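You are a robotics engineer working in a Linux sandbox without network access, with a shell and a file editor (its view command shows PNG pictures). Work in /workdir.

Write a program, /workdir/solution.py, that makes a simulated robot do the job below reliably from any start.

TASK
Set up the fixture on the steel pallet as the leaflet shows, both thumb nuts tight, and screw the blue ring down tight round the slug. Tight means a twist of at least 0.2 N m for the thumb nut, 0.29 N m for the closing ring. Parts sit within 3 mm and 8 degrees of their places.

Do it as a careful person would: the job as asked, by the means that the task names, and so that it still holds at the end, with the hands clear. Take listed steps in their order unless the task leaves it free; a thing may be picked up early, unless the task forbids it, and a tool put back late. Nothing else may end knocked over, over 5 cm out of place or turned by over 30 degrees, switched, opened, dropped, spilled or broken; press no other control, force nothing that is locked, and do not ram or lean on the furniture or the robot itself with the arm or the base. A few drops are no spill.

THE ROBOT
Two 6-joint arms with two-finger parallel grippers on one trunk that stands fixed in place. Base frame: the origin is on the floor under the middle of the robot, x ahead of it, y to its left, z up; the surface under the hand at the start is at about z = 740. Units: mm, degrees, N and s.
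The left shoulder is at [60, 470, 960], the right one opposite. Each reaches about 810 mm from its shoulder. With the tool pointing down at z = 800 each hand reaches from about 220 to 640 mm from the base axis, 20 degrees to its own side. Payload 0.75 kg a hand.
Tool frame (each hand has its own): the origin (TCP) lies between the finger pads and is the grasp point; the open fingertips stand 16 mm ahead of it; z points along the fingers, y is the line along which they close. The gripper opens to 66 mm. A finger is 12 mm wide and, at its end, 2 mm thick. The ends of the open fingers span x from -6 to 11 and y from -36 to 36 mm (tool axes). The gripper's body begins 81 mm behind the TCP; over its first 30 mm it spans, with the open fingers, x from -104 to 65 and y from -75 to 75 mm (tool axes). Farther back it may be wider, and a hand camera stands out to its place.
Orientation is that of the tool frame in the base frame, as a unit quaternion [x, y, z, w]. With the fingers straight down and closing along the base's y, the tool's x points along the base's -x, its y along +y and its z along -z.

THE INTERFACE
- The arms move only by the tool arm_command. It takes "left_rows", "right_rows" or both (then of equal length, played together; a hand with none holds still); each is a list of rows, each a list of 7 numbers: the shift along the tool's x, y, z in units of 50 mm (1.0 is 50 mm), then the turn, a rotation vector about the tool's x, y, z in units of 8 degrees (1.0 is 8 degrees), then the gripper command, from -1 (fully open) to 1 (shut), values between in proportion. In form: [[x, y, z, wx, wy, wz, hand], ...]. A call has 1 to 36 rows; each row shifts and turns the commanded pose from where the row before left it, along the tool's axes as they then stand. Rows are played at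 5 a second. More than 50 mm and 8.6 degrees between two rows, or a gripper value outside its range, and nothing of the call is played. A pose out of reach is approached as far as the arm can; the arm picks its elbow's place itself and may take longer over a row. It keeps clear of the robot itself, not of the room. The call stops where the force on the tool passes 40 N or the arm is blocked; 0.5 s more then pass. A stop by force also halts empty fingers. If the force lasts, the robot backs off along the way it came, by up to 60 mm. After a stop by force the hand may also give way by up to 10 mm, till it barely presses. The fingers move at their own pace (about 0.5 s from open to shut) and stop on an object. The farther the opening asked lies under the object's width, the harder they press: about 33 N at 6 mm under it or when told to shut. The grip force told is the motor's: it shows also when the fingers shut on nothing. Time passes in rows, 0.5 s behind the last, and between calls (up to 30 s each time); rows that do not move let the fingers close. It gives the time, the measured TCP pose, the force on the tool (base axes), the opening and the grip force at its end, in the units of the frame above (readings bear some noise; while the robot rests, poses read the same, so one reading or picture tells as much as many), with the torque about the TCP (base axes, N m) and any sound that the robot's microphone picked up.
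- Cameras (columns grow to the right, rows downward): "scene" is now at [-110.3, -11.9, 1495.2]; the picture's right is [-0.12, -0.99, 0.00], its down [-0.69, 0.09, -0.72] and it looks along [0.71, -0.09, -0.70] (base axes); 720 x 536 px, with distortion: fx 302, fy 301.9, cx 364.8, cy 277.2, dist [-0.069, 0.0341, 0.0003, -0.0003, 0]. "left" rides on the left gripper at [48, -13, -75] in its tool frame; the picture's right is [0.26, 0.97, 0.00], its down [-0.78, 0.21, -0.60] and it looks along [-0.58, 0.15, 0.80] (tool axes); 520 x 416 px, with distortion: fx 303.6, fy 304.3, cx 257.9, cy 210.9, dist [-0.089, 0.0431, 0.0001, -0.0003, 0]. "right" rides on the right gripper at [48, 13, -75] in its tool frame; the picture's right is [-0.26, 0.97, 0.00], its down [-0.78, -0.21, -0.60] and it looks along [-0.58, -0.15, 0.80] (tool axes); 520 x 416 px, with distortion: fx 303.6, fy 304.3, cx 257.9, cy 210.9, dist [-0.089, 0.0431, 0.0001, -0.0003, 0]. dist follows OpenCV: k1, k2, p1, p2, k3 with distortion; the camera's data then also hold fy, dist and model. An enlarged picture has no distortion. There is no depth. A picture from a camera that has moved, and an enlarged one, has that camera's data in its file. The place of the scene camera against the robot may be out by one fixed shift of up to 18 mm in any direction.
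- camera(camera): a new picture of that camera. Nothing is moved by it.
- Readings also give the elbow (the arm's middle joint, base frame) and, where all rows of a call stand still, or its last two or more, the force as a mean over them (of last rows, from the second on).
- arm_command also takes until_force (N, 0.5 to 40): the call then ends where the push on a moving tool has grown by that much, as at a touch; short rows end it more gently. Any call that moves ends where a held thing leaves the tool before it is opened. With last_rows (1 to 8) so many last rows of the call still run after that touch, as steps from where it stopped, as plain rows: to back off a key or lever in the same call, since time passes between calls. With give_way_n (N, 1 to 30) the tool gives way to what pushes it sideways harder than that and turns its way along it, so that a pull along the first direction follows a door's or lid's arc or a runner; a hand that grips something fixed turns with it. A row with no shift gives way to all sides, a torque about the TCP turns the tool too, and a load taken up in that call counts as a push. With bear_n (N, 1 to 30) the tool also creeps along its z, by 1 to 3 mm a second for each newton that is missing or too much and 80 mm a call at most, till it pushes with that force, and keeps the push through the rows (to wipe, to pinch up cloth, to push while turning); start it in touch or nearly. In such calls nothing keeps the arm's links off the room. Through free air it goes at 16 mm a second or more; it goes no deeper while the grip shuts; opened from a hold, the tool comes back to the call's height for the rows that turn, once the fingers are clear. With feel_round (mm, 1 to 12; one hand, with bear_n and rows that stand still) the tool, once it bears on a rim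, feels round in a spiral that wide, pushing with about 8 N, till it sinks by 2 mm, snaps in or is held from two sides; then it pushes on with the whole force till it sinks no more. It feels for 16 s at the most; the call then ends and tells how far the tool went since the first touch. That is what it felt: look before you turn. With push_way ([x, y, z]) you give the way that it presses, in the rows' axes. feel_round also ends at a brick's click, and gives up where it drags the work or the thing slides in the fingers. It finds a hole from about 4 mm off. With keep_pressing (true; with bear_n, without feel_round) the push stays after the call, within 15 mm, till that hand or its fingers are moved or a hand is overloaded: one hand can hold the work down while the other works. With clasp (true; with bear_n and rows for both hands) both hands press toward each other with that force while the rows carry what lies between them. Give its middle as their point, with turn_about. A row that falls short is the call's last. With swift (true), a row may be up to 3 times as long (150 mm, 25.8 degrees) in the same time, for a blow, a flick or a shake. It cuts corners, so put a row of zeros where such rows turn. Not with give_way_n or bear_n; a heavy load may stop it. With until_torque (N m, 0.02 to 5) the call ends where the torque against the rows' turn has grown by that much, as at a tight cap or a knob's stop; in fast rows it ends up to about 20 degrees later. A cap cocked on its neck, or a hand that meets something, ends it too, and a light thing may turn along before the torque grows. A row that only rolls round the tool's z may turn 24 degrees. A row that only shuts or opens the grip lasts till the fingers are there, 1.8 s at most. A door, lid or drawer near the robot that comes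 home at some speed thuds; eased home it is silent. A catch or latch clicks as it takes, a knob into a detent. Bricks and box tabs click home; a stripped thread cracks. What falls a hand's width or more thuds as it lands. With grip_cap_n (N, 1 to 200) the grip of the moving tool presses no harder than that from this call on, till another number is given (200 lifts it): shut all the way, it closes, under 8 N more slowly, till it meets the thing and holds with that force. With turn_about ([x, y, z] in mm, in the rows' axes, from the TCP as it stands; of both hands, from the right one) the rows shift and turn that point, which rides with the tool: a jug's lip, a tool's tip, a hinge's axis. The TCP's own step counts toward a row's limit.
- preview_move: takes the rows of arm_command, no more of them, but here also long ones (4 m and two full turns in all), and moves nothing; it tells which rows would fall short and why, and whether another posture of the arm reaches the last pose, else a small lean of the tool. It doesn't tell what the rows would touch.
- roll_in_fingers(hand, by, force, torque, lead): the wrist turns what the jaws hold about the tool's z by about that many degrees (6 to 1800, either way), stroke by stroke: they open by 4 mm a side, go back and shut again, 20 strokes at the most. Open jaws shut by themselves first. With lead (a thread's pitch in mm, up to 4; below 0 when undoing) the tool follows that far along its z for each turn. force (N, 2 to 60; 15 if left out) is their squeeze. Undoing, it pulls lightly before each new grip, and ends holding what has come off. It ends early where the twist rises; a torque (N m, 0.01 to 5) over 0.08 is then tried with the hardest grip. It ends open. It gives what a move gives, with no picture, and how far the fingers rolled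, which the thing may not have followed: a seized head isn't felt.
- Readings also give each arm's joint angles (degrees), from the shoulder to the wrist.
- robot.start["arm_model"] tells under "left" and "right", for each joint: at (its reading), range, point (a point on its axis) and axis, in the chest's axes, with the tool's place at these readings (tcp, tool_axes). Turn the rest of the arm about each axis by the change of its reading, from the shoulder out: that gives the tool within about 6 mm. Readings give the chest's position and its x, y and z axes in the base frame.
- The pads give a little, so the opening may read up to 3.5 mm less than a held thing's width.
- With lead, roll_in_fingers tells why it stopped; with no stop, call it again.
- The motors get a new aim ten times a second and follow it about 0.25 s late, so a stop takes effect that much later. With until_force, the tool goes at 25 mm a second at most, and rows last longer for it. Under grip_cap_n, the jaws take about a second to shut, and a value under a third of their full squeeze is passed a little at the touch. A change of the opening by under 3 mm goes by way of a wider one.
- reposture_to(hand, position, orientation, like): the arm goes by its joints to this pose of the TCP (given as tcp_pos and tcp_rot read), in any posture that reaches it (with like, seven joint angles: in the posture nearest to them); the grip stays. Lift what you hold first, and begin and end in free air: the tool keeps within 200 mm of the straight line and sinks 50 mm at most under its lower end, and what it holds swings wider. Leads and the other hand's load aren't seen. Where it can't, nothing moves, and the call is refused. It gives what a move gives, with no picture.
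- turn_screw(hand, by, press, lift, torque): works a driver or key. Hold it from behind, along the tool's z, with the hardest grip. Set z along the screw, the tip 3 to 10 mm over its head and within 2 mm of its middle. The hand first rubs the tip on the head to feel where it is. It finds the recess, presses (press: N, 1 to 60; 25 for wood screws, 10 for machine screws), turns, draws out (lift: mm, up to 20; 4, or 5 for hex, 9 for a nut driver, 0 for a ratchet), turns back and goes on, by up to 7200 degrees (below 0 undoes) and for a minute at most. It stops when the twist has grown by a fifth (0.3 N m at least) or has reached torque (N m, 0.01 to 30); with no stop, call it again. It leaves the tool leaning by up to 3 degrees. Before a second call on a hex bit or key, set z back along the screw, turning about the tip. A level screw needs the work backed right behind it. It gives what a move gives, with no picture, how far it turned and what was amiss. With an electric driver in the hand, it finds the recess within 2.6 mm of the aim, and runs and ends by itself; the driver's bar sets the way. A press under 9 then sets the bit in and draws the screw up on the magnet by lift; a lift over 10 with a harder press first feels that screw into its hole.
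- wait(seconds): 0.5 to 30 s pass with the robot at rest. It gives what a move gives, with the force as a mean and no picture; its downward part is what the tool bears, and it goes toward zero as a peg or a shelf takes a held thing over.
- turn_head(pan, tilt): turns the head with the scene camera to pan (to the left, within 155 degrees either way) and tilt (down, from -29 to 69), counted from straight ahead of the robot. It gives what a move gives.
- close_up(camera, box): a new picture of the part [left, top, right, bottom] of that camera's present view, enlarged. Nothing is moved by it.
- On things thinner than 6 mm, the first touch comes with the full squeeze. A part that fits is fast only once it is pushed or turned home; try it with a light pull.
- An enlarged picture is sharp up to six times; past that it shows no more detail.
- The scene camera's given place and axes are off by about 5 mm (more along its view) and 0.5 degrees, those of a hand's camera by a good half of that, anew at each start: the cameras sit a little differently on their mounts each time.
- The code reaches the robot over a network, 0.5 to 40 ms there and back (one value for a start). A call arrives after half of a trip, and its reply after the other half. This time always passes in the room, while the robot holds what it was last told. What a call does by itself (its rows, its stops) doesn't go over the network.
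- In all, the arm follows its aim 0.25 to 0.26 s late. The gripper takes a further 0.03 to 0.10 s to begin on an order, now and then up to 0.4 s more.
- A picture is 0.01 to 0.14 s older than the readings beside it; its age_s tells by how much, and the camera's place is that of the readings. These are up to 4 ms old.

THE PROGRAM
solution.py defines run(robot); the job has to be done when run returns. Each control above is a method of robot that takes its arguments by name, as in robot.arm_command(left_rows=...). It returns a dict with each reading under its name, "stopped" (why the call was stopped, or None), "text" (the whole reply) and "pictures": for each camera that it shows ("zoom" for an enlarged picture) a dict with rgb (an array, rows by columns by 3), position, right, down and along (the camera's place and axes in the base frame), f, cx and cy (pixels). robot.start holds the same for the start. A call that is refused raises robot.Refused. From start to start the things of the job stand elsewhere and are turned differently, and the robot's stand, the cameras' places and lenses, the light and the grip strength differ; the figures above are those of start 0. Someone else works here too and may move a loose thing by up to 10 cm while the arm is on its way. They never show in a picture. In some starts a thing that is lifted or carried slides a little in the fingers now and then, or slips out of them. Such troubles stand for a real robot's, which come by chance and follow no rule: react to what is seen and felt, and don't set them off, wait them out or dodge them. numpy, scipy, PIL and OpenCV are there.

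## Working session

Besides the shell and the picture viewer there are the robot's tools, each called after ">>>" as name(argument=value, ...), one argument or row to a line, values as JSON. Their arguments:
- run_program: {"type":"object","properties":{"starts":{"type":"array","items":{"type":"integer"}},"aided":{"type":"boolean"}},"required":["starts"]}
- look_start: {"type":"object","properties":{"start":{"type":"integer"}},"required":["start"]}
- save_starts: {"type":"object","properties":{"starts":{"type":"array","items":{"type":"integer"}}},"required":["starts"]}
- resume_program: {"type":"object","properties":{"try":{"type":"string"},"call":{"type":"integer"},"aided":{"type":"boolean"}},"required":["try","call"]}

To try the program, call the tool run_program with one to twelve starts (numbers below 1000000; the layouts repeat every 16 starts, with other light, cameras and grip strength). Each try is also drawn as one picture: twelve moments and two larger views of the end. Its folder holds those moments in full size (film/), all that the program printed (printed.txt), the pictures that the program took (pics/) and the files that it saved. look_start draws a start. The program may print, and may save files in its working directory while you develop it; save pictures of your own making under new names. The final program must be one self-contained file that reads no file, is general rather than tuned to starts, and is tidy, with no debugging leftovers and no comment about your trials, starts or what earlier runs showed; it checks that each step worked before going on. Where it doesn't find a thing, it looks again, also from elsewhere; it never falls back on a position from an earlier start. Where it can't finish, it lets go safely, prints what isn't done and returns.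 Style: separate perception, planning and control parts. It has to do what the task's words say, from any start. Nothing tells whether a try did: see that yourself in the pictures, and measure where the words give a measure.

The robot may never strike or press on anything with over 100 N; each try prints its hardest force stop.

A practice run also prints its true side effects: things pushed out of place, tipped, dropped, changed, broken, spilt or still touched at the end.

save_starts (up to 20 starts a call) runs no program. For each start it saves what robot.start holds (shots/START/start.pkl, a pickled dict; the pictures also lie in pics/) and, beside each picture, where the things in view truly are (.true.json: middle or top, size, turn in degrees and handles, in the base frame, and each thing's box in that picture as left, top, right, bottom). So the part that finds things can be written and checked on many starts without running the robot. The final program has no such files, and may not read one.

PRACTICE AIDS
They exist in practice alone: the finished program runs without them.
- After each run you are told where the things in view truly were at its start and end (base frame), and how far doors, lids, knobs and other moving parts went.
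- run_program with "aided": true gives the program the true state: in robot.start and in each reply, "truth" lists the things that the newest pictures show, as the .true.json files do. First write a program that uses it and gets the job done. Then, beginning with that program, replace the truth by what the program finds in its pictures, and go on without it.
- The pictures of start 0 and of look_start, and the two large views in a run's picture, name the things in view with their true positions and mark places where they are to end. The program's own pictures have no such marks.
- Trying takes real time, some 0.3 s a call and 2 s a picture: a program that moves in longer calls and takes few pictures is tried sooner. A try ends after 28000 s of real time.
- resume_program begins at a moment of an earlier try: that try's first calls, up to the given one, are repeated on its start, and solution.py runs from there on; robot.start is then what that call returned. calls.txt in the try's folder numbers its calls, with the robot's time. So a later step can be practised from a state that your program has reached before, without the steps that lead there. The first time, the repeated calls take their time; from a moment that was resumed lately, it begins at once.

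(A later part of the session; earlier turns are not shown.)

```bash
cd /workdir; cat src/e_world.py
```

```text
class World:
    """What the robot knows of the bench, and the looking that keeps it true.

    The pallet fixes the frame: the scene camera is set by it, and the arms learn where they
    are in it from what their cameras see.
    """

    WORK_AREA = np.array([(205, -430, 750), (205, 470, 750), (690, -430, 770), (690, 470, 770)], float)
    KIT = ('riser', 'chuck', 'ring', 'slug', 'jaw', 'jaw', 'nut', 'nut', 'pin', 'pin')

    def __init__(self, link):
        self.link = link
        self.pallet = self.board = self.terrain = self.scene_pose = None
        self.bodies, self.refuted = [], []
        self.random = np.random.default_rng(0)

    @property
    def fixture(self):
        """The pallet with all that has been fitted to it."""
        return [self.pallet] + [body for body in self.bodies if body.kind in self.KIT and not body.loose]

    # ---- the scene camera

    def scene_view(self, point, zoom=6.0):
        view = self.link.close_up('scene', zoom, carry(inverse(self.scene_pose), point))
        view.pose = self.scene_pose
        return view

    def mosaic(self, columns=3, rows=2, widen=1.0):
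        """A sharp picture of the whole work area."""
        ways = carry(inverse(self.scene_pose), self.WORK_AREA)
        ways = ways[:, :2] / ways[:, 2:]
        middle, span = (ways.max(0) + ways.min(0)) / 2, np.ptp(ways, axis=0) * widen
        lens = self.link.robot.start['pictures']['scene']
        full = np.array(lens['rgb'].shape[1::-1]) / lens['f']
        zoom = min(6.0, *(0.95 * full * (columns, rows) / span))
        grid = itertools.product(np.arange(rows) - (rows - 1) / 2, np.arange(columns) - (columns - 1) / 2)
        tiles = [self.link.close_up('scene', zoom, np.r_[middle + 0.93 * full / zoom * (i, j), 1]) for j, i in grid]
        view = stitch(tiles, 1500)
        view.pose = self.scene_pose
        return view

    def find_kit(self, pan, tilt, widen):
        """Turns the head to the bench, and finds the pallet and the board; gives the picture."""
        self.link.call('turn_head', pan=pan, tilt=tilt)
        self.scene_pose = self.link.close_up('scene').pose
        view = self.mosaic(round(3 * widen), round(2 * widen), widen)
        found = locate_kit(view)
        if found:
            self.pallet, self.board = found
            self.scene_pose, self.bodies = view.pose, list(found)
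            self.pallet.seen = agreement([view], self.pallet, self.bodies)[0]
            return view

    def survey(self, view, seats=()):
        """Brings the world up to date with a picture of the whole bench; parts may be in these seats."""
        finder = Finder(view, self.board, self.refuted)
        self.find_pallet(finder)
        for body in [body for body in self.bodies if body.loose or body.kind == 'holder']:
            if agreement([view], body, self.bodies)[0] < 0.8 * body.seen:
                self.bodies.remove(body)
        if not any(body.kind == 'holder' for body in self.bodies):
            self.admit(view, *finder.find('holder', self.bodies), 0.5)
        for seat in seats:
            if seat.kind in self.missing() and not any(seat.guides(body) for body in self.bodies):
                self.admit(view, *finder.find_in(seat, self.bodies), 0.5)
        for kind in self.missing():
            self.admit(view, *finder.find(kind, self.bodies), 0.36)
        self.terrain = Terrain(finder, self.bodies)

    def find_pallet(self, finder):
        """Finds the pallet anew, should it have been moved."""
        pallet = self.pallet
        if agreement([finder.view], pallet, self.bodies)[0] < 0.6 * pallet.seen:
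            score, found = finder.find('pallet', [self.board])
            if score > CLEAR_SCORE['pallet'] and found.axis[2] > 0.999:
                yaw = wrapped(bearing(found.pose[:3, 0]) - bearing(pallet.pose[:3, 0]), 180)
                self.pallet_freedom(3).move(np.r_[(found.middle - pallet.middle)[:2], 0, 0, 0, np.radians(yaw)])
        fit([finder.view], self.fixture, [self.pallet_freedom(3)], self.bodies)

    def pallet_freedom(self, sigma):
        return Freedom(self.fixture, self.pallet.middle, spread((sigma, sigma, 0.001), (0.001, 0.001, 0.6 * sigma)))

    def follow_pallet(self, view, others):
        """Follows a slight push of the pallet in a picture of the scene camera."""
        fixture, freedom = self.fixture, self.pallet_freedom(3)
        before, home = support([view], fixture, others), freedom.state()
        for _, move in best_shifts(view, fixture, others, 15):
            freedom.move(np.r_[levelled(move, self.pallet.middle - view.eye), 0, 0, 0])
            fit([view], fixture, [self.pallet_freedom(3)], others)
            if support([view], fixture, others) < 1.15 * before + 10:
                freedom.restore(home)

    def admit(self, view, score, body, least):
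        """Notes a thing that was found, if its score is high enough."""
        if score > least:
            body.seen = agreement([view], body, self.bodies)[0]
            self.bodies.append(body)
            if body.kind in self.KIT:
                self.put(body, 1.5)

    def refute(self, body):
        """Forgets a part, and makes the next survey doubt its pose."""
        self.bodies.remove(body)
        self.refuted.append(body)

    def missing(self):
        kinds = list(self.KIT)
        for body in self.bodies:
            if body.kind in kinds:
                kinds.remove(body.kind)
        return kinds

    def put(self, body, sigma):
        """Notes a loose part, whose place is known to so many mm."""
        body.sigma = spread(sigma, 300 / body.shape.radius) if body.tilted else spread((sigma, sigma, 0.3), (0.2, 0.2, 3))
        body.loose = True

    # ---- the hand cameras

    def calibrate_camera(self, arm):
        """Finds how the hand's camera truly sits, by the edges of the fingers at two openings."""
        shots = []
        for opening in (14.0, 46.0):
            arm.set_opening(opening)
            shots.append((self.link.close_up(arm.side), arm.bodies(np.eye(4))[:2]))
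        best = (-1.0, arm.mount)
        for offset in [0 * Z] + [sign * 3.0 * axis for axis in (X, Y) for sign in (-1, 1)]:
            for view, _ in shots:
                view.pose = shift(offset) @ arm.mount
            freedom = Freedom([view for view, _ in shots], arm.mount[:3, 3] + offset, spread(2.5, 0.3))
            freedom.twist[:3] = offset
            pairs = [(view, finger, fingers) for view, fingers in shots for finger in fingers]
            fit_pairs(pairs, [freedom], ((3, 5),) + WIDE)
            best = max(best, (sum(Trace(*pair).support() for pair in pairs), shots[0][0].pose), key=lambda entry: entry[0])
        arm.mount = best[1]

    def look(self, arm, focus, zoom=2.2, overhead=False, suspect=None):
        """Corrects the arm, its load and the parts in view by new pictures round a point."""
        camera = arm.pose @ arm.mount
        views = [self.link.close_up(arm.side)]
        if zoom:
            views.append(self.link.close_up(arm.side, zoom, carry(inverse(camera), focus)))
        for view in views:
            view.pose = camera
        return Sighting(self, arm, views, [self.scene_view(focus)] if overhead else [], suspect)

    def confirm(self, arm, part):
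        """Looks at a loose part with a hand's camera, and makes sure where it is and which way up."""
        former = arm.calibration.doubted()
        sighting = self.look(arm, part.middle, overhead=part.tilted, suspect=part)
        deepest = max(4.0, overlap(part, self.bodies) + 1)
        if part.tilted:
            sighting.settle(part, deepest)
        elif sighting.share(part) < 0.72:
            sighting.seek(part, sighting.nearby(part), deepest)
        sighting.turn_over(part)
        if sighting.share(part) < (0.68 if part.kind in PLATES else 0.57 if part.tilted else 0.5):
            self.refute(part)
            arm.calibration = former
            raise Setback(f'the {part.kind} is not where it was')

    def scan(self, arm):
        """Looks for the missing parts in the wide picture of a hand's camera."""
        sighting = self.look(arm, self.pallet.middle, zoom=None)
        finder = Finder(sighting.views[0], self.board, self.refuted)
        for kind in self.missing():
            self.admit(finder.view, *finder.find(kind, self.bodies + sighting.gripper), 0.45)

    # ---- room to move

    def clearance(self, points, margins, skip=()):
        """By how much the points keep their margins from everything; 25 mm is the most that is told."""
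        gaps = np.minimum(self.terrain.clearance(points), trunk_distance(points))
        low = points[:, 2] < BOARD_Z + 140
        for body in self.bodies:
            if body not in skip and low.any():
                near = low & (np.linalg.norm(points - body.middle, axis=1) < body.shape.radius + 35)
                if near.any():
                    gaps[near] = np.minimum(gaps[near], body.distance(points[near]))
        return min(25.0, float((gaps - margins).min()))


class Sighting:
    """Pictures from one pose of a hand, fitted together with all that they show."""

    def __init__(self, world, arm, views, overhead, suspect=None):
        self.world, self.arm, self.views, self.overhead = world, arm, views, overhead
        self.gripper = arm.bodies(arm.pose)
        self.others = world.bodies + self.gripper
        self.riders = views + self.gripper + [arm.load] * bool(arm.load)
        self.things = [body for body in world.bodies if body is not arm.load
                       and any(len(Trace(view, body, self.others)) > 5 for view in views[:1] + overhead)]
        for view in overhead:
            world.follow_pallet(view, self.others)
        if arm.load:
            self.seek_load()
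        self.align([body for body in self.things if body is not suspect])
        self.refine()

    def quality(self, bodies):
        """The share of the bodies' edges that the wide picture confirms; too few edges tell nothing."""
        shown = sum(Trace(self.views[0], body, self.others).weights.sum() for body in bodies)
        return (support(self.views[:1], bodies, self.others) + 6) / (shown + 10)

    def search(self, calibration, trials, bodies):
        """The hand's freedom, and its state where the bodies best match the wide picture."""
        view, hand = self.views[0], Freedom(self.riders, self.arm.pose[:3, 3], calibration.doubt(self.arm.q))
        traces = [trace for trace in (Trace(view, body, self.others) for body in bodies) if len(trace)]
        home = hand.state()
        best = (-np.inf, home)
        for twist in [np.zeros(6)] + (best_twists(view, traces, hand, trials, self.world.random) if traces else []):
            if best[0] == -np.inf or norm((twist - best[1][1]) / spread(1.5, 0.5)) > 1:
                hand.move(twist)
                fit([view], bodies, [hand], self.others, WIDE[:4])
                merit = support([view], bodies, self.others) - 0.5 * hand.surprise()
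                best = max(best, (merit, hand.state()), key=lambda entry: entry[0])
                hand.restore(home)
        return hand, best[1]

    def align(self, landmarks):
        """Moves the hand to where the wide picture best matches.

        If the match is poor, the calibration may be wrong; only the landmarks can tell that.
        """
        arm = self.arm
        sigma = np.sqrt(np.diag(arm.calibration.doubt(arm.q))) / spread(4.0, 1.0)
        self.hand, state = self.search(arm.calibration, int(np.clip(40 * (sigma ** 2).sum(), 10, 250)), self.things)
        home = self.hand.state()
        self.hand.restore(state)
        if self.quality(landmarks) < 0.6:
            least = 1.15 * support(self.views[:1], landmarks, self.others) + 8
            self.hand.restore(home)
            doubted = arm.calibration.doubted()
            hand, other = self.search(doubted, 250, landmarks)
            hand.restore(other)
            if support(self.views[:1], landmarks, self.others) - 0.5 * hand.surprise() > least and self.quality(landmarks) > 0.56:
                arm.calibration, self.hand, state = doubted, hand, other
            self.hand.restore(state)

    def refine(self):
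        arm, load, tool = self.arm, self.arm.load, self.gripper[2]
        freedoms = [self.hand] + [Freedom([body], body.middle, body.sigma) for body in self.things if body.sigma is not None]
        for view in self.overhead:
            freedoms += [Freedom([view], view.eye, spread(0.3, 0.001)), self.world.pallet_freedom(0.4)]
        if load:
            freedoms.append(Freedom([load], carry(tool.pose, 9 * Z), load.sigma, tool.pose[:3, :3]))
        fit(self.views + self.overhead, self.things + [load] * bool(load), freedoms, self.others, WIDE[1:])
        arm.calibration.learn(arm.q, self.hand.twist, self.hand.covariance)
        if load:
            arm.hold = inverse(tool.pose) @ load.pose

    def seek_load(self):
        """Finds the held part in the fingers, where it may have slid or turned."""
        load, tool = self.arm.load, self.gripper[2].pose
        start, best = load.pose, (-1.0, load.pose)
        slips = [shift(size * way) for size in (3.5, 7) for way in (Z, X, -X, -Z)]
        slips += [turn(Y, sign * angle, 9 * Z) for angle in (7, 15, 25, 38) for sign in (-1, 1)]
        for slip in [np.eye(4)] + slips:
            load.pose = tool @ slip @ inverse(tool) @ start
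            fit(self.views, [load], [Freedom([load], carry(tool, 9 * Z), load.sigma, tool[:3, :3])], self.others, WIDE[:4])
            best = max(best, (self.merit(load, self.views), load.pose), key=lambda entry: entry[0])
            if self.share(load) > 0.77:
                return
        load.pose = best[1]

    def nearby(self, part):
        """Poses that a level part may have instead of the one noted."""
        view, found = self.views[0], []
        others = [body for body in self.others if body is not part]
        for step in [0] if part.kind in ROUND_KINDS else range(-3, 4):
            trial = part.at(turn(Z, step * 250 / part.shape.radius, part.middle) @ part.pose)
            for score, move in best_shifts(view, [trial], others, 25, 4, 1.5):
                found.append((score, shift(levelled(move, part.middle - view.eye)) @ trial.pose))
        return [pose for _, pose in sorted(found, key=lambda entry: -entry[0])[:4]]

    def settle(self, part, deepest):
        """Searches for the pose of a tilted part, of whose distance and turn the scene camera tells little."""
        eye, random = self.world.scene_pose[:3, 3], self.world.random
        grounds = grounds_among([body for body in self.world.bodies if body is not part])
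        way = unit(part.middle - eye)
        for sigma in (15, 8, 4):
            if self.share(part) > 0.8:
                return
            twists = sigma * np.c_[np.outer(random.normal(size=90), way), random.normal(0, 0.45 / part.shape.radius, (90, 3))]
            poses = [screw(twist, part.middle) @ part.pose for twist in twists]
            if sigma == 15:
                for stance in stances(part.kind, 0) + stances(part.kind, 1):
                    poses += rest_poses(part.at(shift(part.middle) @ stance @ shift(-part.shape.middle)), eye, grounds)[:1]
            self.seek(part, self.likeliest(part, [part.pose], 25, 1) + self.likeliest(part, poses, 10, 8), deepest)

    def likeliest(self, part, poses, reach, count):
        """Those of some rough poses that best match the wide picture when they are shifted across it."""
        view, found = self.views[0], []
        others = [body for body in self.others if body is not part]
        for trial in map(part.at, poses):
            for score, move in best_shifts(view, [trial], others, reach, 1, 1.2):
                found.append((score * len(Trace(view, trial)) ** 0.3, shift(move) @ trial.pose))
        return [pose for _, pose in sorted(found, key=lambda entry: -entry[0])[:count]]

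    def merit(self, part, views):
        return support(views, [part], self.others) * agreement(views, part, self.others)[0]

    def seek(self, part, poses, deepest=np.inf, sigma=None, margin=1.1):
        """Gives a part the best of some poses, each fitted to the pictures, that lie no deeper than this in other things."""
        views = self.views + self.overhead
        best = (margin * self.merit(part, views), part.pose)
        for part.pose in poses:
            fit(views, [part], [Freedom([part], part.middle, part.sigma if sigma is None else sigma)], self.others)
            if overlap(part, self.world.bodies) < deepest:
                best = max(best, (self.merit(part, views), part.pose), key=lambda entry: entry[0])
        part.pose = best[1]

    def turn_over(self, part):
        """Turns a part end for end if the pictures fit better so; tells whether they do."""
        axis = part.axis
        if part.kind in ('nut', 'jaw', 'ring'):
            poses = [part.pose @ turn(Y, 180, (HEIGHT[part.kind] / 2 + rise) * Z) for rise in (0, 2.5)]
            self.seek(part, poses, sigma=spread(2.5, 3.0), margin=1.25 if axis[2] > 0.95 else 1.1)
        if part is self.arm.load:
            self.arm.hold = inverse(self.gripper[2].pose) @ part.pose
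        return part.axis @ axis < 0

    def share(self, body):
        """The share of a body's edges in view that the hand's pictures confirm."""
        return agreement(self.views, body, self.others)[0]
```

```bash
cd /workdir; ls runs/035_start142 | head -20; grep -n "PLAN\|SETBACK\|confirm\|!" runs/035_start142/log.txt | cut -c1-220 | sed -n 1,110p
```

```text
calls.txt
ck_chuck_103.pkl
ck_jaw_455.pkl
ck_nut_128.pkl
ck_pin_18.pkl
ck_ring_573.pkl
ck_riser_78.pkl
ck_slug_548.pkl
film
film.png
log.pkl
log.txt
look001.jpg
look001.pkl
look002.jpg
look002.pkl
look003.jpg
look003.pkl
look004.jpg
look004.pkl
3:PLAN pin left cost 0.04 lean 0 depth 7 seat True [510.73 209.42 778.  ] [0. 0. 1.] [399.93  82.12 764.  ] [-0. -0.  1.]
13:PLAN pin left cost 0.15 lean -5 depth 7 seat True [469.71 209.36 778.01] [0. 0. 1.] [400.16   6.08 764.  ] [-0. -0.  1.]
23:PLAN riser left cost 0.45 lean 0 depth 3 seat True [494.76 309.48 764.87] [ 0. -0.  1.] [400.09  44.23 780.  ] [-0. -0.  1.]
33:PLAN chuck left cost 3.63 lean -35 depth 7 seat True [540.99  10.74 775.8 ] [-0.01  0.    1.  ] [400.06  44.09 794.  ] [-0. -0.  1.]
43:PLAN nut right cost 0.09 lean 0 depth 6.5 seat True [ 352.33 -166.14  766.51] [ 0. -0.  1.] [400.36 -17.96 806.  ] [-0. -0.  1.]
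109:PLAN nut right cost 21.80 lean -165 depth 2 seat False [ 417.04 -267.17  748.7 ] [ 0.02  0.   -1.  ] [ 309.84 -155.67  775.  ] [ 0.  0. -1.]
112:   look35 c282 t437 r d [ 0.5  0.8 -0.1  0.1 -0.1  0.1] q0.71 nut0.77![1 0 0]t176/179 hold [ 0.5 -0.1 -1.5 -0.2  4.3 -0.1] 1.4s
113:PLAN nut left cost 14.24 lean -138 depth 4 seat False [ 311.91 -155.09  766.5 ] [ 0.  0. -1.] [361.39 180.25 771.  ] [0.86 0.5  0.  ]
117:PLAN nut left cost 4.18 lean 42 depth 6.5 seat True [369.59 184.18 771.  ] [0.86 0.5  0.  ] [400.13 105.78 806.  ] [-0. -0.  1.]
119:PLAN nut left cost 4.27 lean -42 depth 4 seat True [370.5  183.39 770.77] [0.85 0.52 0.04] [399.95 105.8  806.  ] [-0. -0.  1.]
122:PLAN nut left cost 4.17 lean 42 depth 6.5 seat True [370.33 183.33 771.02] [0.86 0.52 0.01] [399.96 105.81 806.  ] [-0. -0.  1.]
124:PLAN nut left cost 4.41 lean 42 depth 4 seat True [370.46 183.25 770.87] [0.86 0.51 0.01] [399.97 105.8  806.  ] [-0. -0.  1.]
127:PLAN nut left cost 4.23 lean 42 depth 4 seat True [370.56 183.32 770.69] [0.85 0.52 0.03] [399.96 105.8  806.  ] [-0. -0.  1.]
183:PLAN jaw right cost 2.65 lean 0 depth 7 seat False [400.25 -91.22 777.35] [-0.01  0.    1.  ] [309.39 -15.67 758.  ] [-0. -0.  1.]
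187:PLAN jaw left cost 0.36 lean 0 depth 7 seat True [309.83  -6.51 777.  ] [-0. -0.  1.] [399.67  44.04 806.  ] [-0. -0.  1.]
196:PLAN jaw right cost 2.75 lean 0 depth 7 seat False [ 401.26 -166.53  777.27] [-0.  0.  1.] [309.39 -15.67 758.  ] [-0. -0.  1.]
200:PLAN jaw left cost 0.40 lean 0 depth 7 seat True [320.46 -14.55 777.  ] [-0. -0.  1.] [399.66  44.09 806.  ] [-0. -0.  1.]
208:   look72 c548 t889 l d [ 0.2  0.  -0.3 -0.  -0.   0. ] q0.69 chuck0.82 jaw0.72 jaw0.40![ 1  0 13]t1/0 1.2s
211:PLAN slug left cost 0.33 lean -5 depth 7 seat True [548.13 165.25 786.99] [0. 0. 1.] [399.61  44.11 806.  ] [-0. -0.  1.]
221:PLAN ring right cost 0.75 lean -20 depth 7 seat True [ 528.53 -178.77  772.94] [ 0.01 -0.01  1.  ] [399.63  44.   818.  ] [-0. -0.  1.]
```

```bash
cd /workdir; sed -n 109,140p runs/035_start142/log.txt | cut -c1-240; cat src/h_plan.py
```

```text
PLAN nut right cost 21.80 lean -165 depth 2 seat False [ 417.04 -267.17  748.7 ] [ 0.02  0.   -1.  ] [ 309.84 -155.67  775.  ] [ 0.  0. -1.]
   look33 c273 t428 r d [-0.1 -0.4  0.6  0.  -0.   0.2] q0.72 nut0.80 0.2s
   look34 c276 t432 r d [-0.2 -0.  -0.1  0.   0.   0. ] q0.68 nut0.75 0.2s
   look35 c282 t437 r d [ 0.5  0.8 -0.1  0.1 -0.1  0.1] q0.71 nut0.77![1 0 0]t176/179 hold [ 0.5 -0.1 -1.5 -0.2  4.3 -0.1] 1.4s
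PLAN nut left cost 14.24 lean -138 depth 4 seat False [ 311.91 -155.09  766.5 ] [ 0.  0. -1.] [361.39 180.25 771.  ] [0.86 0.5  0.  ]
   look36 c291 t465 l d [-0.7 -0.9  0.9 -0.1 -0.1 -0.1] q0.68 nut0.81 0.6s
   look37 c294 t469 l d [0.3 0.5 0.5 0.  0.  0. ] q0.78 nut0.79 0.2s
   look38 c302 t480 l d [ 0.1 -0.1 -1.4 -0.1  0.2  0.1] q0.85 nut0.84 hold [ 0.6  0.2 -0.6 -0.1 -1.  -0.1] 0.8s
PLAN nut left cost 4.18 lean 42 depth 6.5 seat True [369.59 184.18 771.  ] [0.86 0.5  0.  ] [400.13 105.78 806.  ] [-0. -0.  1.]
   look39 c313 t502 l d [ 0.5 -0.7  0.2 -0.  -0.1  0. ] q0.76 nut0.67 0.9s
PLAN nut left cost 4.27 lean -42 depth 4 seat True [370.5  183.39 770.77] [0.85 0.52 0.04] [399.95 105.8  806.  ] [-0. -0.  1.]
   look40 c318 t517 l d [-0.2 -0.4  0.7  0.   0.2 -0.1] q0.82 nut0.72 0.7s
   look41 c322 t524 l d [ 0.2 -0.  -0.4 -0.   0.1 -0. ] q0.83 nut0.77 0.6s
PLAN nut left cost 4.17 lean 42 depth 6.5 seat True [370.33 183.33 771.02] [0.86 0.52 0.01] [399.96 105.81 806.  ] [-0. -0.  1.]
   look42 c327 t539 l d [ 0.2  0.2 -0.1 -0.  -0.1 -0. ] q0.77 nut0.67 0.7s
PLAN nut left cost 4.41 lean 42 depth 4 seat True [370.46 183.25 770.87] [0.86 0.51 0.01] [399.97 105.8  806.  ] [-0. -0.  1.]
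   look43 c332 t548 l d [ 0.  -0.1  0.3 -0.   0.   0. ] q0.74 nut0.64 0.7s
   look44 c336 t555 l d [-0.3  0.1 -0.5  0.   0.1 -0. ] q0.74 nut0.72 0.6s
PLAN nut left cost 4.23 lean 42 depth 4 seat True [370.56 183.32 770.69] [0.85 0.52 0.03] [399.96 105.8  806.  ] [-0. -0.  1.]
   look45 c341 t564 l d [-0.2 -0.2  0.2 -0.1  0.1 -0. ] q0.76 nut0.67 0.7s
   look46 c345 t571 l d [-0.3  0.1 -0.2  0.   0.  -0. ] q0.78 nut0.77 0.6s
   look47 c352 t588 l d [ 0.6  0.1  0.4 -0.1  0.   0.1] q0.84 nut0.74 hold [-0.5  0.2  0.1 -0.2 -0.6 -0.3] 1.0s
   look48 c356 t590 l d [-0.1  0.1  0.   0.   0.  -0. ] q0.84 nut0.78 hold [ 0.1  0.1 -0.1 -0.1  0.2 -0.2] 0.9s
   enter nut miss 0.9 from 4.6 to -7.5 [-0.76 -0.  ] [-3.2  2.4  1.2]
   sink nut 7.9 [-0.19  0.21] [1.7 1.4 7.2]
   look49 c366 t602 l d [ 0.  -0.1 -0.2  0.  -0.  -0.1] q0.83 nut0.72 0.9s
   gauge 7.6 [0.08 0.16] 0.4 0.72
SCREW a thumb nut left 0 300.0
   look50 c370 t608 l d [-0.3  0.2  0.4  0.1  0.1  0. ] q0.82 nut0.73 0.9s
   gauge 7.8 [ 0.03 -0.01] 0.1 0.73
   look51 c374 t612 l d [-0.1  0.2 -0.1  0.   0.   0. ] q0.85 nut0.85 0.8s
   gauge 8.2 [ 0.18 -0.19] 0.7 0.85


# =====================================================================================
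# PLANNING
# =====================================================================================

TIP, FINGER_END = 16.0, 1.7
DOWNWARD = turn(Y, 180)
SAFE_TILTS = dict(pin=(), slug=(8,), nut=(10, 20), ring=(15, 30), chuck=(15, 30), riser=(15, 30), jaw=())


class Grasp:
    """A way to hold a part: the tool's pose in the part's frame, and the width between the pads.

    The fingers' middle line crosses the anchor, so deep behind their tips, and leans about the
    closing line. A pinch takes a lying part by its end faces, from the side of y that its sign tells.
    The part may be left tipped, to settle by itself into the stance named; tips are such poses.
    Only a firm grasp holds it steadily enough to go into its seat.
    """

    def __init__(self, kind, anchor, depth, yaw, lean, width, cost, pinch=0):
        middle = 0.5 if kind in ('nut', 'ring') else 2.0
        self.pose = (shift(anchor) @ turn(X, -90 * pinch) @ turn(Z, yaw) @ turn(Y, lean) @ DOWNWARD
                     @ shift(-middle, 0, depth - TIP))
        self.width, self.lean, self.depth = width, lean, depth
        self.cost = cost + abs(lean) / 60 + (min(abs(lean), 50) / 45) ** 2
        self.opening = min(width + 13, Arm.FULL_OPENING)
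        self.firm = abs(lean) < 36 if kind in PLATES else kind != 'jaw' or yaw % 90 == 0
        if pinch and kind == 'jaw':
            self.stance, self.tilts = 'on its back', np.array([0, 45, -45, 85, -85, 95, -95])
            self.tips = np.array([shift(JAW_RADIUS * np.radians(tilt) * X) @ turn(Z, tilt) for tilt in self.tilts])
        else:
            safe = [tilt for tilt in SAFE_TILTS[kind] if abs(lean) - tilt > 20]
            self.stance, self.tilts = 'upright', np.array([42, 55] if pinch else [0] + safe)
            skin = SHAPES[kind].skin
            turns = [turn(X if pinch else np.sign(lean) * heading(yaw + 90), -tilt) for tilt in self.tilts]
            edges = [skin[carry(tip, skin)[:, 2].argmin()] for tip in turns]
            self.tips = np.array([shift(edge) @ tip @ shift(-edge) for tip, edge in zip(turns, edges)])


def make_grasps(kind):
    """The grasps of a part; a nut, a ring or a jaw may have to be taken from its underside."""
    leans = [sign * lean for lean in (0, 5, 10, 15, 20, 27, 35, 42, 48) for sign in (1, -1)][1:]
    steep = [sign * lean for lean in (55, 62, 75, 90, 105, 120, 132, 138, 150, 165, 180) for sign in (1, -1)][:-1]
    table = dict(
        pin=(10.0, [0], leans + steep[:8], [((0, 0, 30), 7, 0), ((0, 0, 29), 3, 0.5), ((0, 0, 28), 0.5, 1.0)]),
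        slug=(25.0, [0], leans + steep[:8], [((0, 0, 49), 7, 0), ((0, 0, 42), 7, 0.3), ((0, 0, 42), 3, 0.7)]),
        nut=(26.0, [0], leans + steep, [((0, 0, 11), 6.5, 0), ((0, 0, 11), 4, 0.4), ((0, 0, 13), 4, 0.6), ((0, 0, 11), 2, 0.9)]),
        ring=(58.0, [0], leans + steep, [((0, 0, 16), 7, 0), ((0, 0, 19), 5, 0.4)]),
        chuck=(46.0, range(0, 180, 15), leans + steep[:4], [((0, 0, 24), 7, 0)]),
        riser=(56.0, [0], leans + steep[:8], [((0, 0, 8), 5.5, 0), ((0, 0, 8), 3, 0.4)]),
        jaw=(36.0, [90, -90], leans + steep, [((0, 2.5, 34), 7, 0), ((0, 2.5, 30), 3, 0.4)]))
    width, yaws, leans, anchors = table[kind]
    grasps = [Grasp(kind, np.array(anchor) - (kind == 'jaw' and abs(lean) > 90) * (2 * anchor[2] - HEIGHT[kind]) * Z,
                    depth, yaw, lean, width, cost) for anchor, depth, cost in anchors for yaw in yaws for lean in leans]
    return grasps + make_odd_grasps(kind)


def make_odd_grasps(kind):
    """The grasps for a plate that stands on edge, and for a jaw that lies on its face or askew on its back."""
    length = HEIGHT[kind]
    if kind == 'jaw':
        skewed = [Grasp(kind, (0, 4, 34), 7, yaw, sign * lean, 36.0, 1.0)
                  for yaw in (75, -75, 105, -105) for lean in (42, 48, 62, 75, 90, 105) for sign in (1, -1)]
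        return skewed + [Grasp(kind, (0, 15, length / 2), 6, yaw, lean, length, 1.0, pinch=1)
                         for yaw in (0, 180) for lean in (0, 20, -20, 35, -35, 42, -42, 48, -48, 65, -65, 85, -85)]
    return [Grasp(kind, (0, -21, length / 2), 7, 0, lean, length, 1.0, pinch=-1)
            for lean in (0, 20, -20, 35, -35) * (kind in PLATES)]


def make_symmetries(kind):
    """The motions that leave a part as it is."""
    step = 15 if kind in ROUND_KINDS else 360 if kind == 'jaw' else 180
    flips = [np.eye(4)] + [turn(X, 180, Z * HEIGHT[kind] / 2)] * (kind in ('pin', 'slug', 'riser'))
    return [flip @ turn(Z, yaw) for flip in flips for yaw in range(0, 360, step)]


GRASPS = {kind: make_grasps(kind) for kind in HEIGHT}
SLIDING_GRASPS = dict(
    riser=[Grasp('riser', (x, 0, 8), 4, 0, lean, 56.0, abs(x) / 60) for x in (-62, -45, 0, 45, 62) for lean in (0, 20, -20, 35, -35, 48, -48)],
    chuck=[grasp for grasp in GRASPS['chuck'] if abs(grasp.lean) in (0, 20, 35, 48)])
SYMMETRIES = {kind: np.array(make_symmetries(kind)) for kind in HEIGHT}


@functools.lru_cache(64)
def hand_points(opening, outermost=False):
    """Points on the gripper and the margin that each should keep; the margins grow toward the wrist."""
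    fingers = [FINGERS[side].skin + side * (opening / 2 + FINGER_END) * Y for side in (-1, 1)]
    points = np.vstack(fingers + [SHAPES['palm'].skin])
    if outermost:
        points = points[ConvexHull(points).vertices]
    return points, 0.6 + 0.055 * (TIP - points[:, 2])


def resting(part, pose):
    """The pose at which a part so turned rests on the board, with its middle over that origin."""
    pose = pose @ shift(-part.shape.middle)
    return shift(Z * (BOARD_Z - part.at(pose).skin[:, 2].min())) @ pose


def settled(part, pose):
    """The pose that a part takes when it is left on the board."""
    skin, back, axis = part.at(pose).skin, pose[:3, 1], pose[:3, 2]
    if axis[2] > 0.5:
        return swing(axis, Z, skin[skin[:, 2].argmin()]) @ pose
    if part.kind == 'jaw' and axis[2] > -0.5 and back[2] < 0.4:
        way = JAW_RADIUS * np.arccos(-back[2]) * unit(back * (1, 1, 0))
        return shift(way) @ swing(back, -Z, pose[:3, 3]) @ pose
    return pose


class Planner:
    """Chooses grasps, resting places and paths."""

    APPROACH, SQUEEZE = 42.0, 2.0

    def __init__(self, world):
        self.world, self.shunned = world, []

    def strain(self, arm, poses, rise, kind=None):
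        """How awkward it is for the arm to be at each pose and to lift such a part from it; infinite if it can't."""
        bare = arm.calibration.bare(poses)
        slack = np.minimum(arm.chain.slack(bare), arm.chain.slack(shift(Z * rise) @ bare))
        q = arm.chain.solve(bare)
        _, _, bend, twist, pitch, roll = np.moveaxis(q, -1, 0)
        lean = np.degrees(np.arccos(np.clip(-bare[..., 2, 2], -1, 1)))
        able = (slack > 2) & (lean < 53) & (bend < 150) & (pitch > 22) & (pitch < 118) & (abs(twist) < 80) & (abs(roll) < 163)
        cost = 1.5 * (1 - slack / 30).clip(0) ** 2 + (roll / 200) ** 2 + (twist / 70) ** 2 + (lean / 60) ** 2
        if kind in PLATES:
            burden = arm.chain.burden(q) * dict(chuck=1.0, riser=0.97)[kind]
            able, cost = able & (burden < 0.997), cost + 3 * ((burden - 0.952) / 0.041).clip(0) ** 2
        for other, pose in self.shunned:
            if other is arm:
                apart = np.abs(poses - pose)[..., :3, :] / (0.25, 0.25, 0.25, 15)
                cost = cost + 1.5 * (apart.max((-2, -1)) < 1)
        return np.where(able, cost, np.inf)

    @staticmethod
    def reaches(arm, pose):
        """Whether the arm gets to a pose, however awkwardly."""
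        return arm.chain.slack(arm.calibration.bare(pose)) > -3 and angle_between(pose[:3, 2], -Z) < 60

    def room(self, pose, opening, part):
        """How much room the open hand has to spare at a pose and on its way there."""
        room = np.inf
        for back, outermost in ((0, True), (0, False), (15, False), (self.APPROACH, False)):
            if room > -self.SQUEEZE:
                points, margins = hand_points(opening, outermost)
                room = min(room, self.world.clearance(carry(pose @ shift(-back * Z), points), margins, [part]))
        return room

    def crowding(self, pose, opening, part):
        """A cost for want of room; the hand gives up its margins only as a last resort."""
        room = self.room(pose, opening, part)
        return np.inf if room <= -self.SQUEEZE else 1.2 * max(0.0, 1 - room / 5) ** 2 + (room < 0) * (5 - 2 * room)

    def easiest(self, part, tools, strains, opening):
        """The cost and the index of the easiest of some poses of the tool at a part."""
        best = (np.inf, None)
        for k in np.argsort(strains):
            if strains[k] >= best[0]:
                break
            cost = strains[k] + self.crowding(tools[k], opening, part)
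            if cost < best[0]:
                best = (cost, k)
        return best

    def has_room(self, part, pose, room):
        """Whether a part at a pose would keep so far from all things but the board."""
        skin, skip = part.at(pose).skin, [part, self.world.board]
        return self.world.clearance(skin + 25 * Z, room, skip) >= 0 and all(
            body.distance(skin).min() >= room for body in self.world.bodies
            if body not in skip and norm(body.middle - skin.mean(0)) < body.shape.radius + part.shape.radius + room)

    def free_spots(self, part, count):
        """Upright poses of a part on the board with room round them, those nearest to the pallet first."""
        world, spots = self.world, []
        half = BOARD_SIZE / 2 - 30
        grid = [(x, y, 0) for x in np.arange(-half[0], half[0], 20) for y in np.arange(-half[1], half[1], 20)]
        points = sorted(carry(world.board.pose, grid), key=lambda p: norm(p - world.pallet.pose[:3, 3]) + 0.4 * p[0])
        yaws = (0,) if part.kind in ROUND_KINDS else (0, 90, 45, 135)
        for point, yaw, room in ((p, yaw, room) for room in (24, 12) for p in points for yaw in yaws):
            if len(spots) < count and all(norm(point - spot[:3, 3]) > 55 for spot in spots):
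                pose = frame(world.board.pose[:3, :3], point) @ turn(Z, yaw)
                overhang = (np.abs(carry(inverse(world.board.pose), part.at(pose).skin)[:, :2]) - BOARD_SIZE / 2).max()
                if overhang < -10 and self.has_room(part, pose, room):
                    spots.append(pose)
        return spots

    def transfer(self, part, seats):
        """The next move on the cheapest way of a part to one of the seats; it may end at a resting place."""
        search = Search(self, part, seats)
        best = search.solve()
        if best.cost > Search.RESTAGING + 0.5:
            spots = self.free_spots(part, 22)
            yaws = range(0, 360, 45) if part.kind == 'jaw' else (0,)
            best = search.solve('upright', [spot @ turn(Z, yaw) for spot in spots[:12] for yaw in yaws])
            stances = [('upright', 0)] if part.kind in PLATES else [('on its back', -90)]
            stances += [('on its head', 180)] * bool(part.axis[2] < -0.3 and part.kind not in PLATES)
            stances += [('on its face', 90)] * bool(part.kind == 'jaw' and part.pose[2, 1] > 0.7)
            for role, tilt in stances:
                if best.cost > 3 * Search.RESTAGING:
                    poses = [resting(part, spot @ turn(Z, yaw) @ turn(X, tilt)) for spot in spots for yaw in range(0, 360, 30)]
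                    best = search.solve(role, [pose for pose in poses if self.has_room(part, pose, 5)])
        if part.kind in PLATES and best.cost > 3.5 * Search.RESTAGING:
            slide = self.slide(part)
            return slide if slide.arm else best
        return best

    def slide(self, part):
        """A short slide that frees a plate which can't be lifted where it lies."""
        best, spins, board = Transfer(np.inf), SYMMETRIES[part.kind], [self.world.board]
        moves = [shift(length * heading(angle)) for length in (30, 55) for angle in range(0, 360, 30)]
        moves = [move for move in moves if self.has_room(part, move @ part.pose, 8)
                 and self.has_room(part, between(np.eye(4), move, 0.4) @ part.pose, 0)
                 and overlap(part.at(move @ part.pose), board) < overlap(part, board) + 12 * (abs(part.axis[2]) < 0.99) + 2]
        for arm, grasp, start in itertools.product(self.world.link.arms, SLIDING_GRASPS[part.kind], part.pose @ spins):
            tool = start @ grasp.pose
            cost = grasp.cost + self.strain(arm, tool, 15)
            if moves and cost < best.cost:
                cost += self.crowding(tool, grasp.opening, part)
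            if moves and cost < best.cost:
                tools = np.array(moves) @ tool
                strains = np.minimum(self.strain(arm, tools, 15, part.kind), self.strain(arm, tools, 15) + 5)
                extra, k = self.easiest(part, tools, strains, grasp.opening)
                if cost + extra < best.cost:
                    best = Transfer(cost + extra, arm, grasp, start, moves[k] @ start, slides=True)
        return best

    def refuge(self, arm):
        """A pose on the board at which the arm can leave its load: upright, or else as it is."""
        part = arm.load
        spots = self.free_spots(part, 8)
        yaws = range(0, 360, 180 if part.kind in PLATES else 30)
        for stance in (np.eye(4), swing(part.pose[2, :3], Z)) * bool(spots):
            poses = np.array([resting(part, spot @ turn(Z, yaw) @ stance) for spot in spots for yaw in yaws])
            tools = poses @ inverse(arm.hold)
            k = self.easiest(part, tools, self.strain(arm, tools, 20, part.kind), round(arm.grip_width + 9))[1]
            if k is not None:
                return poses[k]

    def strokes(self, part):
        """The arm, the grasp and the poses of an upright part through which one stroke turns it farthest."""
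        poses = np.array([part.pose @ turn(Z, yaw) for yaw in range(0, 360, 5)])
        best = (0, None, None, None)
        for grasp, arm in itertools.product(GRASPS[part.kind], self.world.link.arms):
            if abs(grasp.lean) <= 20 and grasp.depth > 6:
                tools = poses @ grasp.pose
                rolls = arm.chain.solve(arm.calibration.bare(tools))[:, 5]
                able = np.isfinite(self.strain(arm, tools, 12)) & (np.abs(rolls) < 153)
                order = np.array([k for k in np.argsort(rolls) if able[k]], int)
                run = max(np.split(order, np.flatnonzero(np.diff(rolls[order]) > 9) + 1), key=len)
                merit = len(run) / (1 + abs(grasp.lean) / 15)
                if merit > best[0] and all(self.room(tool, grasp.width + 9, part) > 0 for tool in tools[run[::4]]):
                    best = (merit, arm, grasp, poses[run])
        return best[1:]

    def route(self, arm, goal):
        """A path of the joints to a pose, no higher than it needs to be; None if there is none."""
        points, margins = hand_points(round(max(arm.opening, arm.width)))
        if arm.load:
            skin = carry(arm.hold, arm.load.shape.skin)
            points, margins = np.vstack([points, skin]), np.r_[margins, np.full(len(skin), 6.0 * (arm.load.kind in PLATES))]

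        def is_free(pose):
            return self.world.clearance(carry(pose, points), margins + 12, [arm.load]) >= 0

        ends = [arm.pose, goal]
        lows = [carry(end, points)[:, 2].min() for end in ends]
        for tuck, level in itertools.product((0, 70), min(lows) + np.arange(0, 260, 15)):
            tops = []
            for end, low in zip(ends, lows):
                inward = unit((arm.chain.shoulder - end[:3, 3]) * (1, 1, 0))
                tops.append(shift(Z * max(0.0, level - low) + tuck * inward * (level - low > 60)) @ end)
            distance, angle = gap(*tops)
            joints = np.linspace(*map(arm.calibration.solve, tops), int(max(distance / 14, angle / 3.5)) + 2)
            crossing = [arm.calibration.pose(q) for q in joints]
            if distance < 8 and angle < 4 or all(map(is_free, crossing)):
                if arm.load and not tuck:
                    crossing = self.lowered(arm, crossing, ends, is_free)
                up = arm.line(crossing[0], 30) if gap(ends[0], crossing[0])[0] > 1 else []
                down = arm.line(goal, 25, crossing[-1]) if gap(goal, crossing[-1])[0] > 1 else []
                return up + arm.through(crossing, 26 if arm.load else 38) + down

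    @staticmethod
    def lowered(arm, crossing, ends, is_free):
        """A level crossing, lowered wherever there is room, so that a load has little way to fall."""
        spare = np.zeros(len(crossing))
        for k, pose in enumerate(crossing):
            for drop in range(6, int(pose[2, 3] - min(end[2, 3] for end in ends)), 6):
                lower = shift(-drop * Z) @ pose
                if arm.chain.slack(arm.calibration.bare(lower)) < 2 or not is_free(lower):
                    break
                spare[k] = drop
        for k, end in zip((0, -1), ends):
            spare[k] = min(spare[k], max(0.0, crossing[k][2, 3] - end[2, 3]))
        along = np.cumsum([0.0] + [gap(a, b)[0] for a, b in zip(crossing, crossing[1:])])
        drops = (spare + 2.0 * (np.abs(along - along[:, None]) - 16).clip(0)).min(1)
        return [shift(-drop * Z) @ pose for drop, pose in zip(drops, crossing)]


class Transfer:
    """A plan to move a part once: to a seat, or to a resting place if that is None."""

    def __init__(self, cost, arm=None, grasp=None, start=None, end=None, seat=None, slides=False):
        self.cost, self.arm, self.grasp, self.start, self.end = cost, arm, grasp, start, end
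        self.seat, self.slides = seat, slides


class Search:
    """Finds the cheapest chain of up to four moves that brings a part to a seat.

    Two tables tell, for each stop and each hold, what it costs to pick the part up there and to
    place it there. They begin as lower bounds, and are made exact where the cheapest chain runs.
    """

    PICK, PLACE = 0, 1
    RESTAGING = 2.2

    def __init__(self, planner, part, seats):
        self.planner, self.part, self.seats = planner, part, seats
        self.holds = list(itertools.product(planner.world.link.arms, GRASPS[part.kind]))
        self.stops, self.chosen = [], {}
        self.costs = np.zeros((2, 0, len(self.holds)))
        self.add('start', [part.pose])
        self.add('seat', [seat.pose for seat in seats])

    def options(self, action, role, poses, hold):
        """For each of the poses, those that come to the same, and what they cost if nothing is near."""
        (arm, grasp), same, extra = hold, SYMMETRIES[self.part.kind], 0.0
        if action == self.PLACE:
            same = same[same[:, 2, 2] > 0]
            if role == grasp.stance:
                same, extra = (same[:, None] @ grasp.tips).reshape(-1, 4, 4), np.tile(np.abs(grasp.tilts) / 25, len(same))
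        options = np.array(poses)[:, None] @ same
        tools = options @ grasp.pose
        points, margins = hand_points(grasp.opening, True)
        lowest = (tools[..., 2, :3] @ points.T - margins).min(-1) + tools[..., 2, 3]
        able = (lowest > (BENCH_Z if role == 'start' else BOARD_Z)) & (grasp.firm or role != 'seat')
        strains = self.planner.strain(arm, tools, self.seats[0].hover if role == 'seat' else 18, self.part.kind)
        return options, np.where(able, strains + extra, np.inf)

    def add(self, role, poses):
        costs = np.full((2, len(poses), len(self.holds)), np.inf)
        for action in dict(start=[self.PICK], seat=[self.PLACE]).get(role, [self.PICK, self.PLACE]):
            for k, hold in enumerate(self.holds):
                costs[action, :, k] = self.options(action, role, poses, hold)[1].min(1)
        self.stops += [(role, pose) for pose in poses]
        self.costs = np.concatenate([self.costs, costs], 1)

    def make_exact(self, action, stop, k):
        (role, pose), grasp = self.stops[stop], self.holds[k][1]
        (options,), (strains,) = self.options(action, role, [pose], self.holds[k])
        opening = grasp.opening if action == self.PICK else grasp.width + 7
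        self.costs[action, stop, k], best = self.planner.easiest(self.part, options @ grasp.pose, strains, opening)
        self.chosen[action, stop, k] = None if best is None else options[best]

    def cheapest_chain(self):
        """The cost of the cheapest chain by the tables, and the entries that it runs through."""
        done = np.array([role == 'seat' for role, _ in self.stops])
        grasps = np.array([grasp.cost for _, grasp in self.holds])
        to_go, layers = np.where(done, 0, np.inf), []
        for _ in range(4):
            placing = self.costs[self.PLACE] + to_go[:, None]
            moving = self.costs[self.PICK] + grasps + placing.min(0)
            to_go = np.where(done, 0, moving.min(1) + self.RESTAGING)
            layers.append((moving.argmin(1), placing.argmin(0)))
        entries, stop = [], 0
        for holds, ends in reversed(layers):
            if not done[stop]:
                entries += [(self.PICK, stop, holds[stop]), (self.PLACE, ends[holds[stop]], holds[stop])]
                stop = ends[holds[stop]]
        return to_go[0] - self.RESTAGING, entries

    def solve(self, role=None, poses=()):
        """The first move of the cheapest chain, after more stops have been added."""
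        if poses:
            self.add(role, poses)
        while True:
            cost, entries = self.cheapest_chain()
            if not np.isfinite(cost):
                return Transfer(np.inf)
            rough = [entry for entry in entries if entry not in self.chosen]
            if not rough:
                _, stop, k = entries[1]
                seat = self.seats[stop - 1] if self.stops[stop][0] == 'seat' else None
                return Transfer(cost, *self.holds[k], self.chosen[entries[0]], self.chosen[entries[1]], seat)
            self.make_exact(*rough[0])


class Seat:
    """Where a part belongs on the pallet, and the heights over the pallet's foot on its way there.

    The part's foot is clear of everything at top, meets its guide at entry, and slides freely down to
    rest. From there a threaded part is screwed down till it takes a twist, in N m.
    """

    def __init__(self, name, kind, pallet, place, entry, top=None, rest=None, twist=None):
        z = place[2, 3]
        self.name, self.kind, self.pallet, self.place, self.twist = name, kind, pallet, place, twist
        self.entry, self.hover, self.rest = entry - z, (top or entry) + 13 - z, (rest or z) - z
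        self.part = self.borne = None

    @property
    def pose(self):
        return self.pallet.pose @ self.place

    @property
    def finished(self):
        return self.part is not None and (self.twist is None or self.borne is not None)

    @property
    def fault(self):
        if not self.finished:
            return f'{self.name} is not tight' if self.part else f'{self.name} is not in place'
        if self.twist and self.borne < self.twist:
            return f'{self.name} may not be tight, as the fingers slip on it at {self.borne:.2f} N m'

    def height(self, part):
        """How far a part is above the seat."""
        return (part.middle - carry(self.pose, part.shape.middle))[2]

    def guides(self, part):
        """Whether a part is in this seat's guide, at whatever height."""
        aside = (part.middle - carry(self.pose, part.shape.middle))[:2]
        return part.kind == self.kind and norm(aside) < 4 and self.height(part) < self.entry + 3

    def holds(self, part):
        """Whether a part has gone in as far as it slides."""
        upright = np.max((part.pose @ SYMMETRIES[self.kind])[:, 2, 2]) > np.cos(np.radians(6))
        return self.guides(part) and upright and self.height(part) < self.rest + 3.2


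def make_seats(pallet):
    """The seats in the leaflet's order, in groups within which the order is free."""
    chuck = PALLET_TOP + RISER_TOP
    flange, boss = chuck + FLANGE_TOP, chuck + BOSS_TOP
    floor = boss - BORE_DEPTH
    slug_top = floor + HEIGHT['slug']
    return [
        [Seat('a dowel pin', 'pin', pallet, shift(x, 0, PALLET_TOP - PIN_DEPTH), PALLET_TOP) for x in (-PIN_X, PIN_X)],
        [Seat('the riser', 'riser', pallet, shift(PALLET_TOP * Z), STUD_TOP)],
        [Seat('the chuck body', 'chuck', pallet, shift(chuck * Z), STUD_TOP)],
        [Seat('a thumb nut', 'nut', pallet, shift(x, 0, flange), STUD_TOP, rest=flange + 8.0, twist=0.2)
         for x in (-STUD_X, STUD_X)],
        [Seat('a soft jaw', 'jaw', pallet, shift(floor * Z) @ turn(Z, yaw), boss) for yaw in (0, 180)],
        [Seat('the slug', 'slug', pallet, shift(floor * Z), floor + HEIGHT['jaw'])],
        [Seat('the ring', 'ring', pallet, shift(RING_Z * Z), slug_top - 26, top=slug_top, rest=RING_Z + 6, twist=0.29)]]
```

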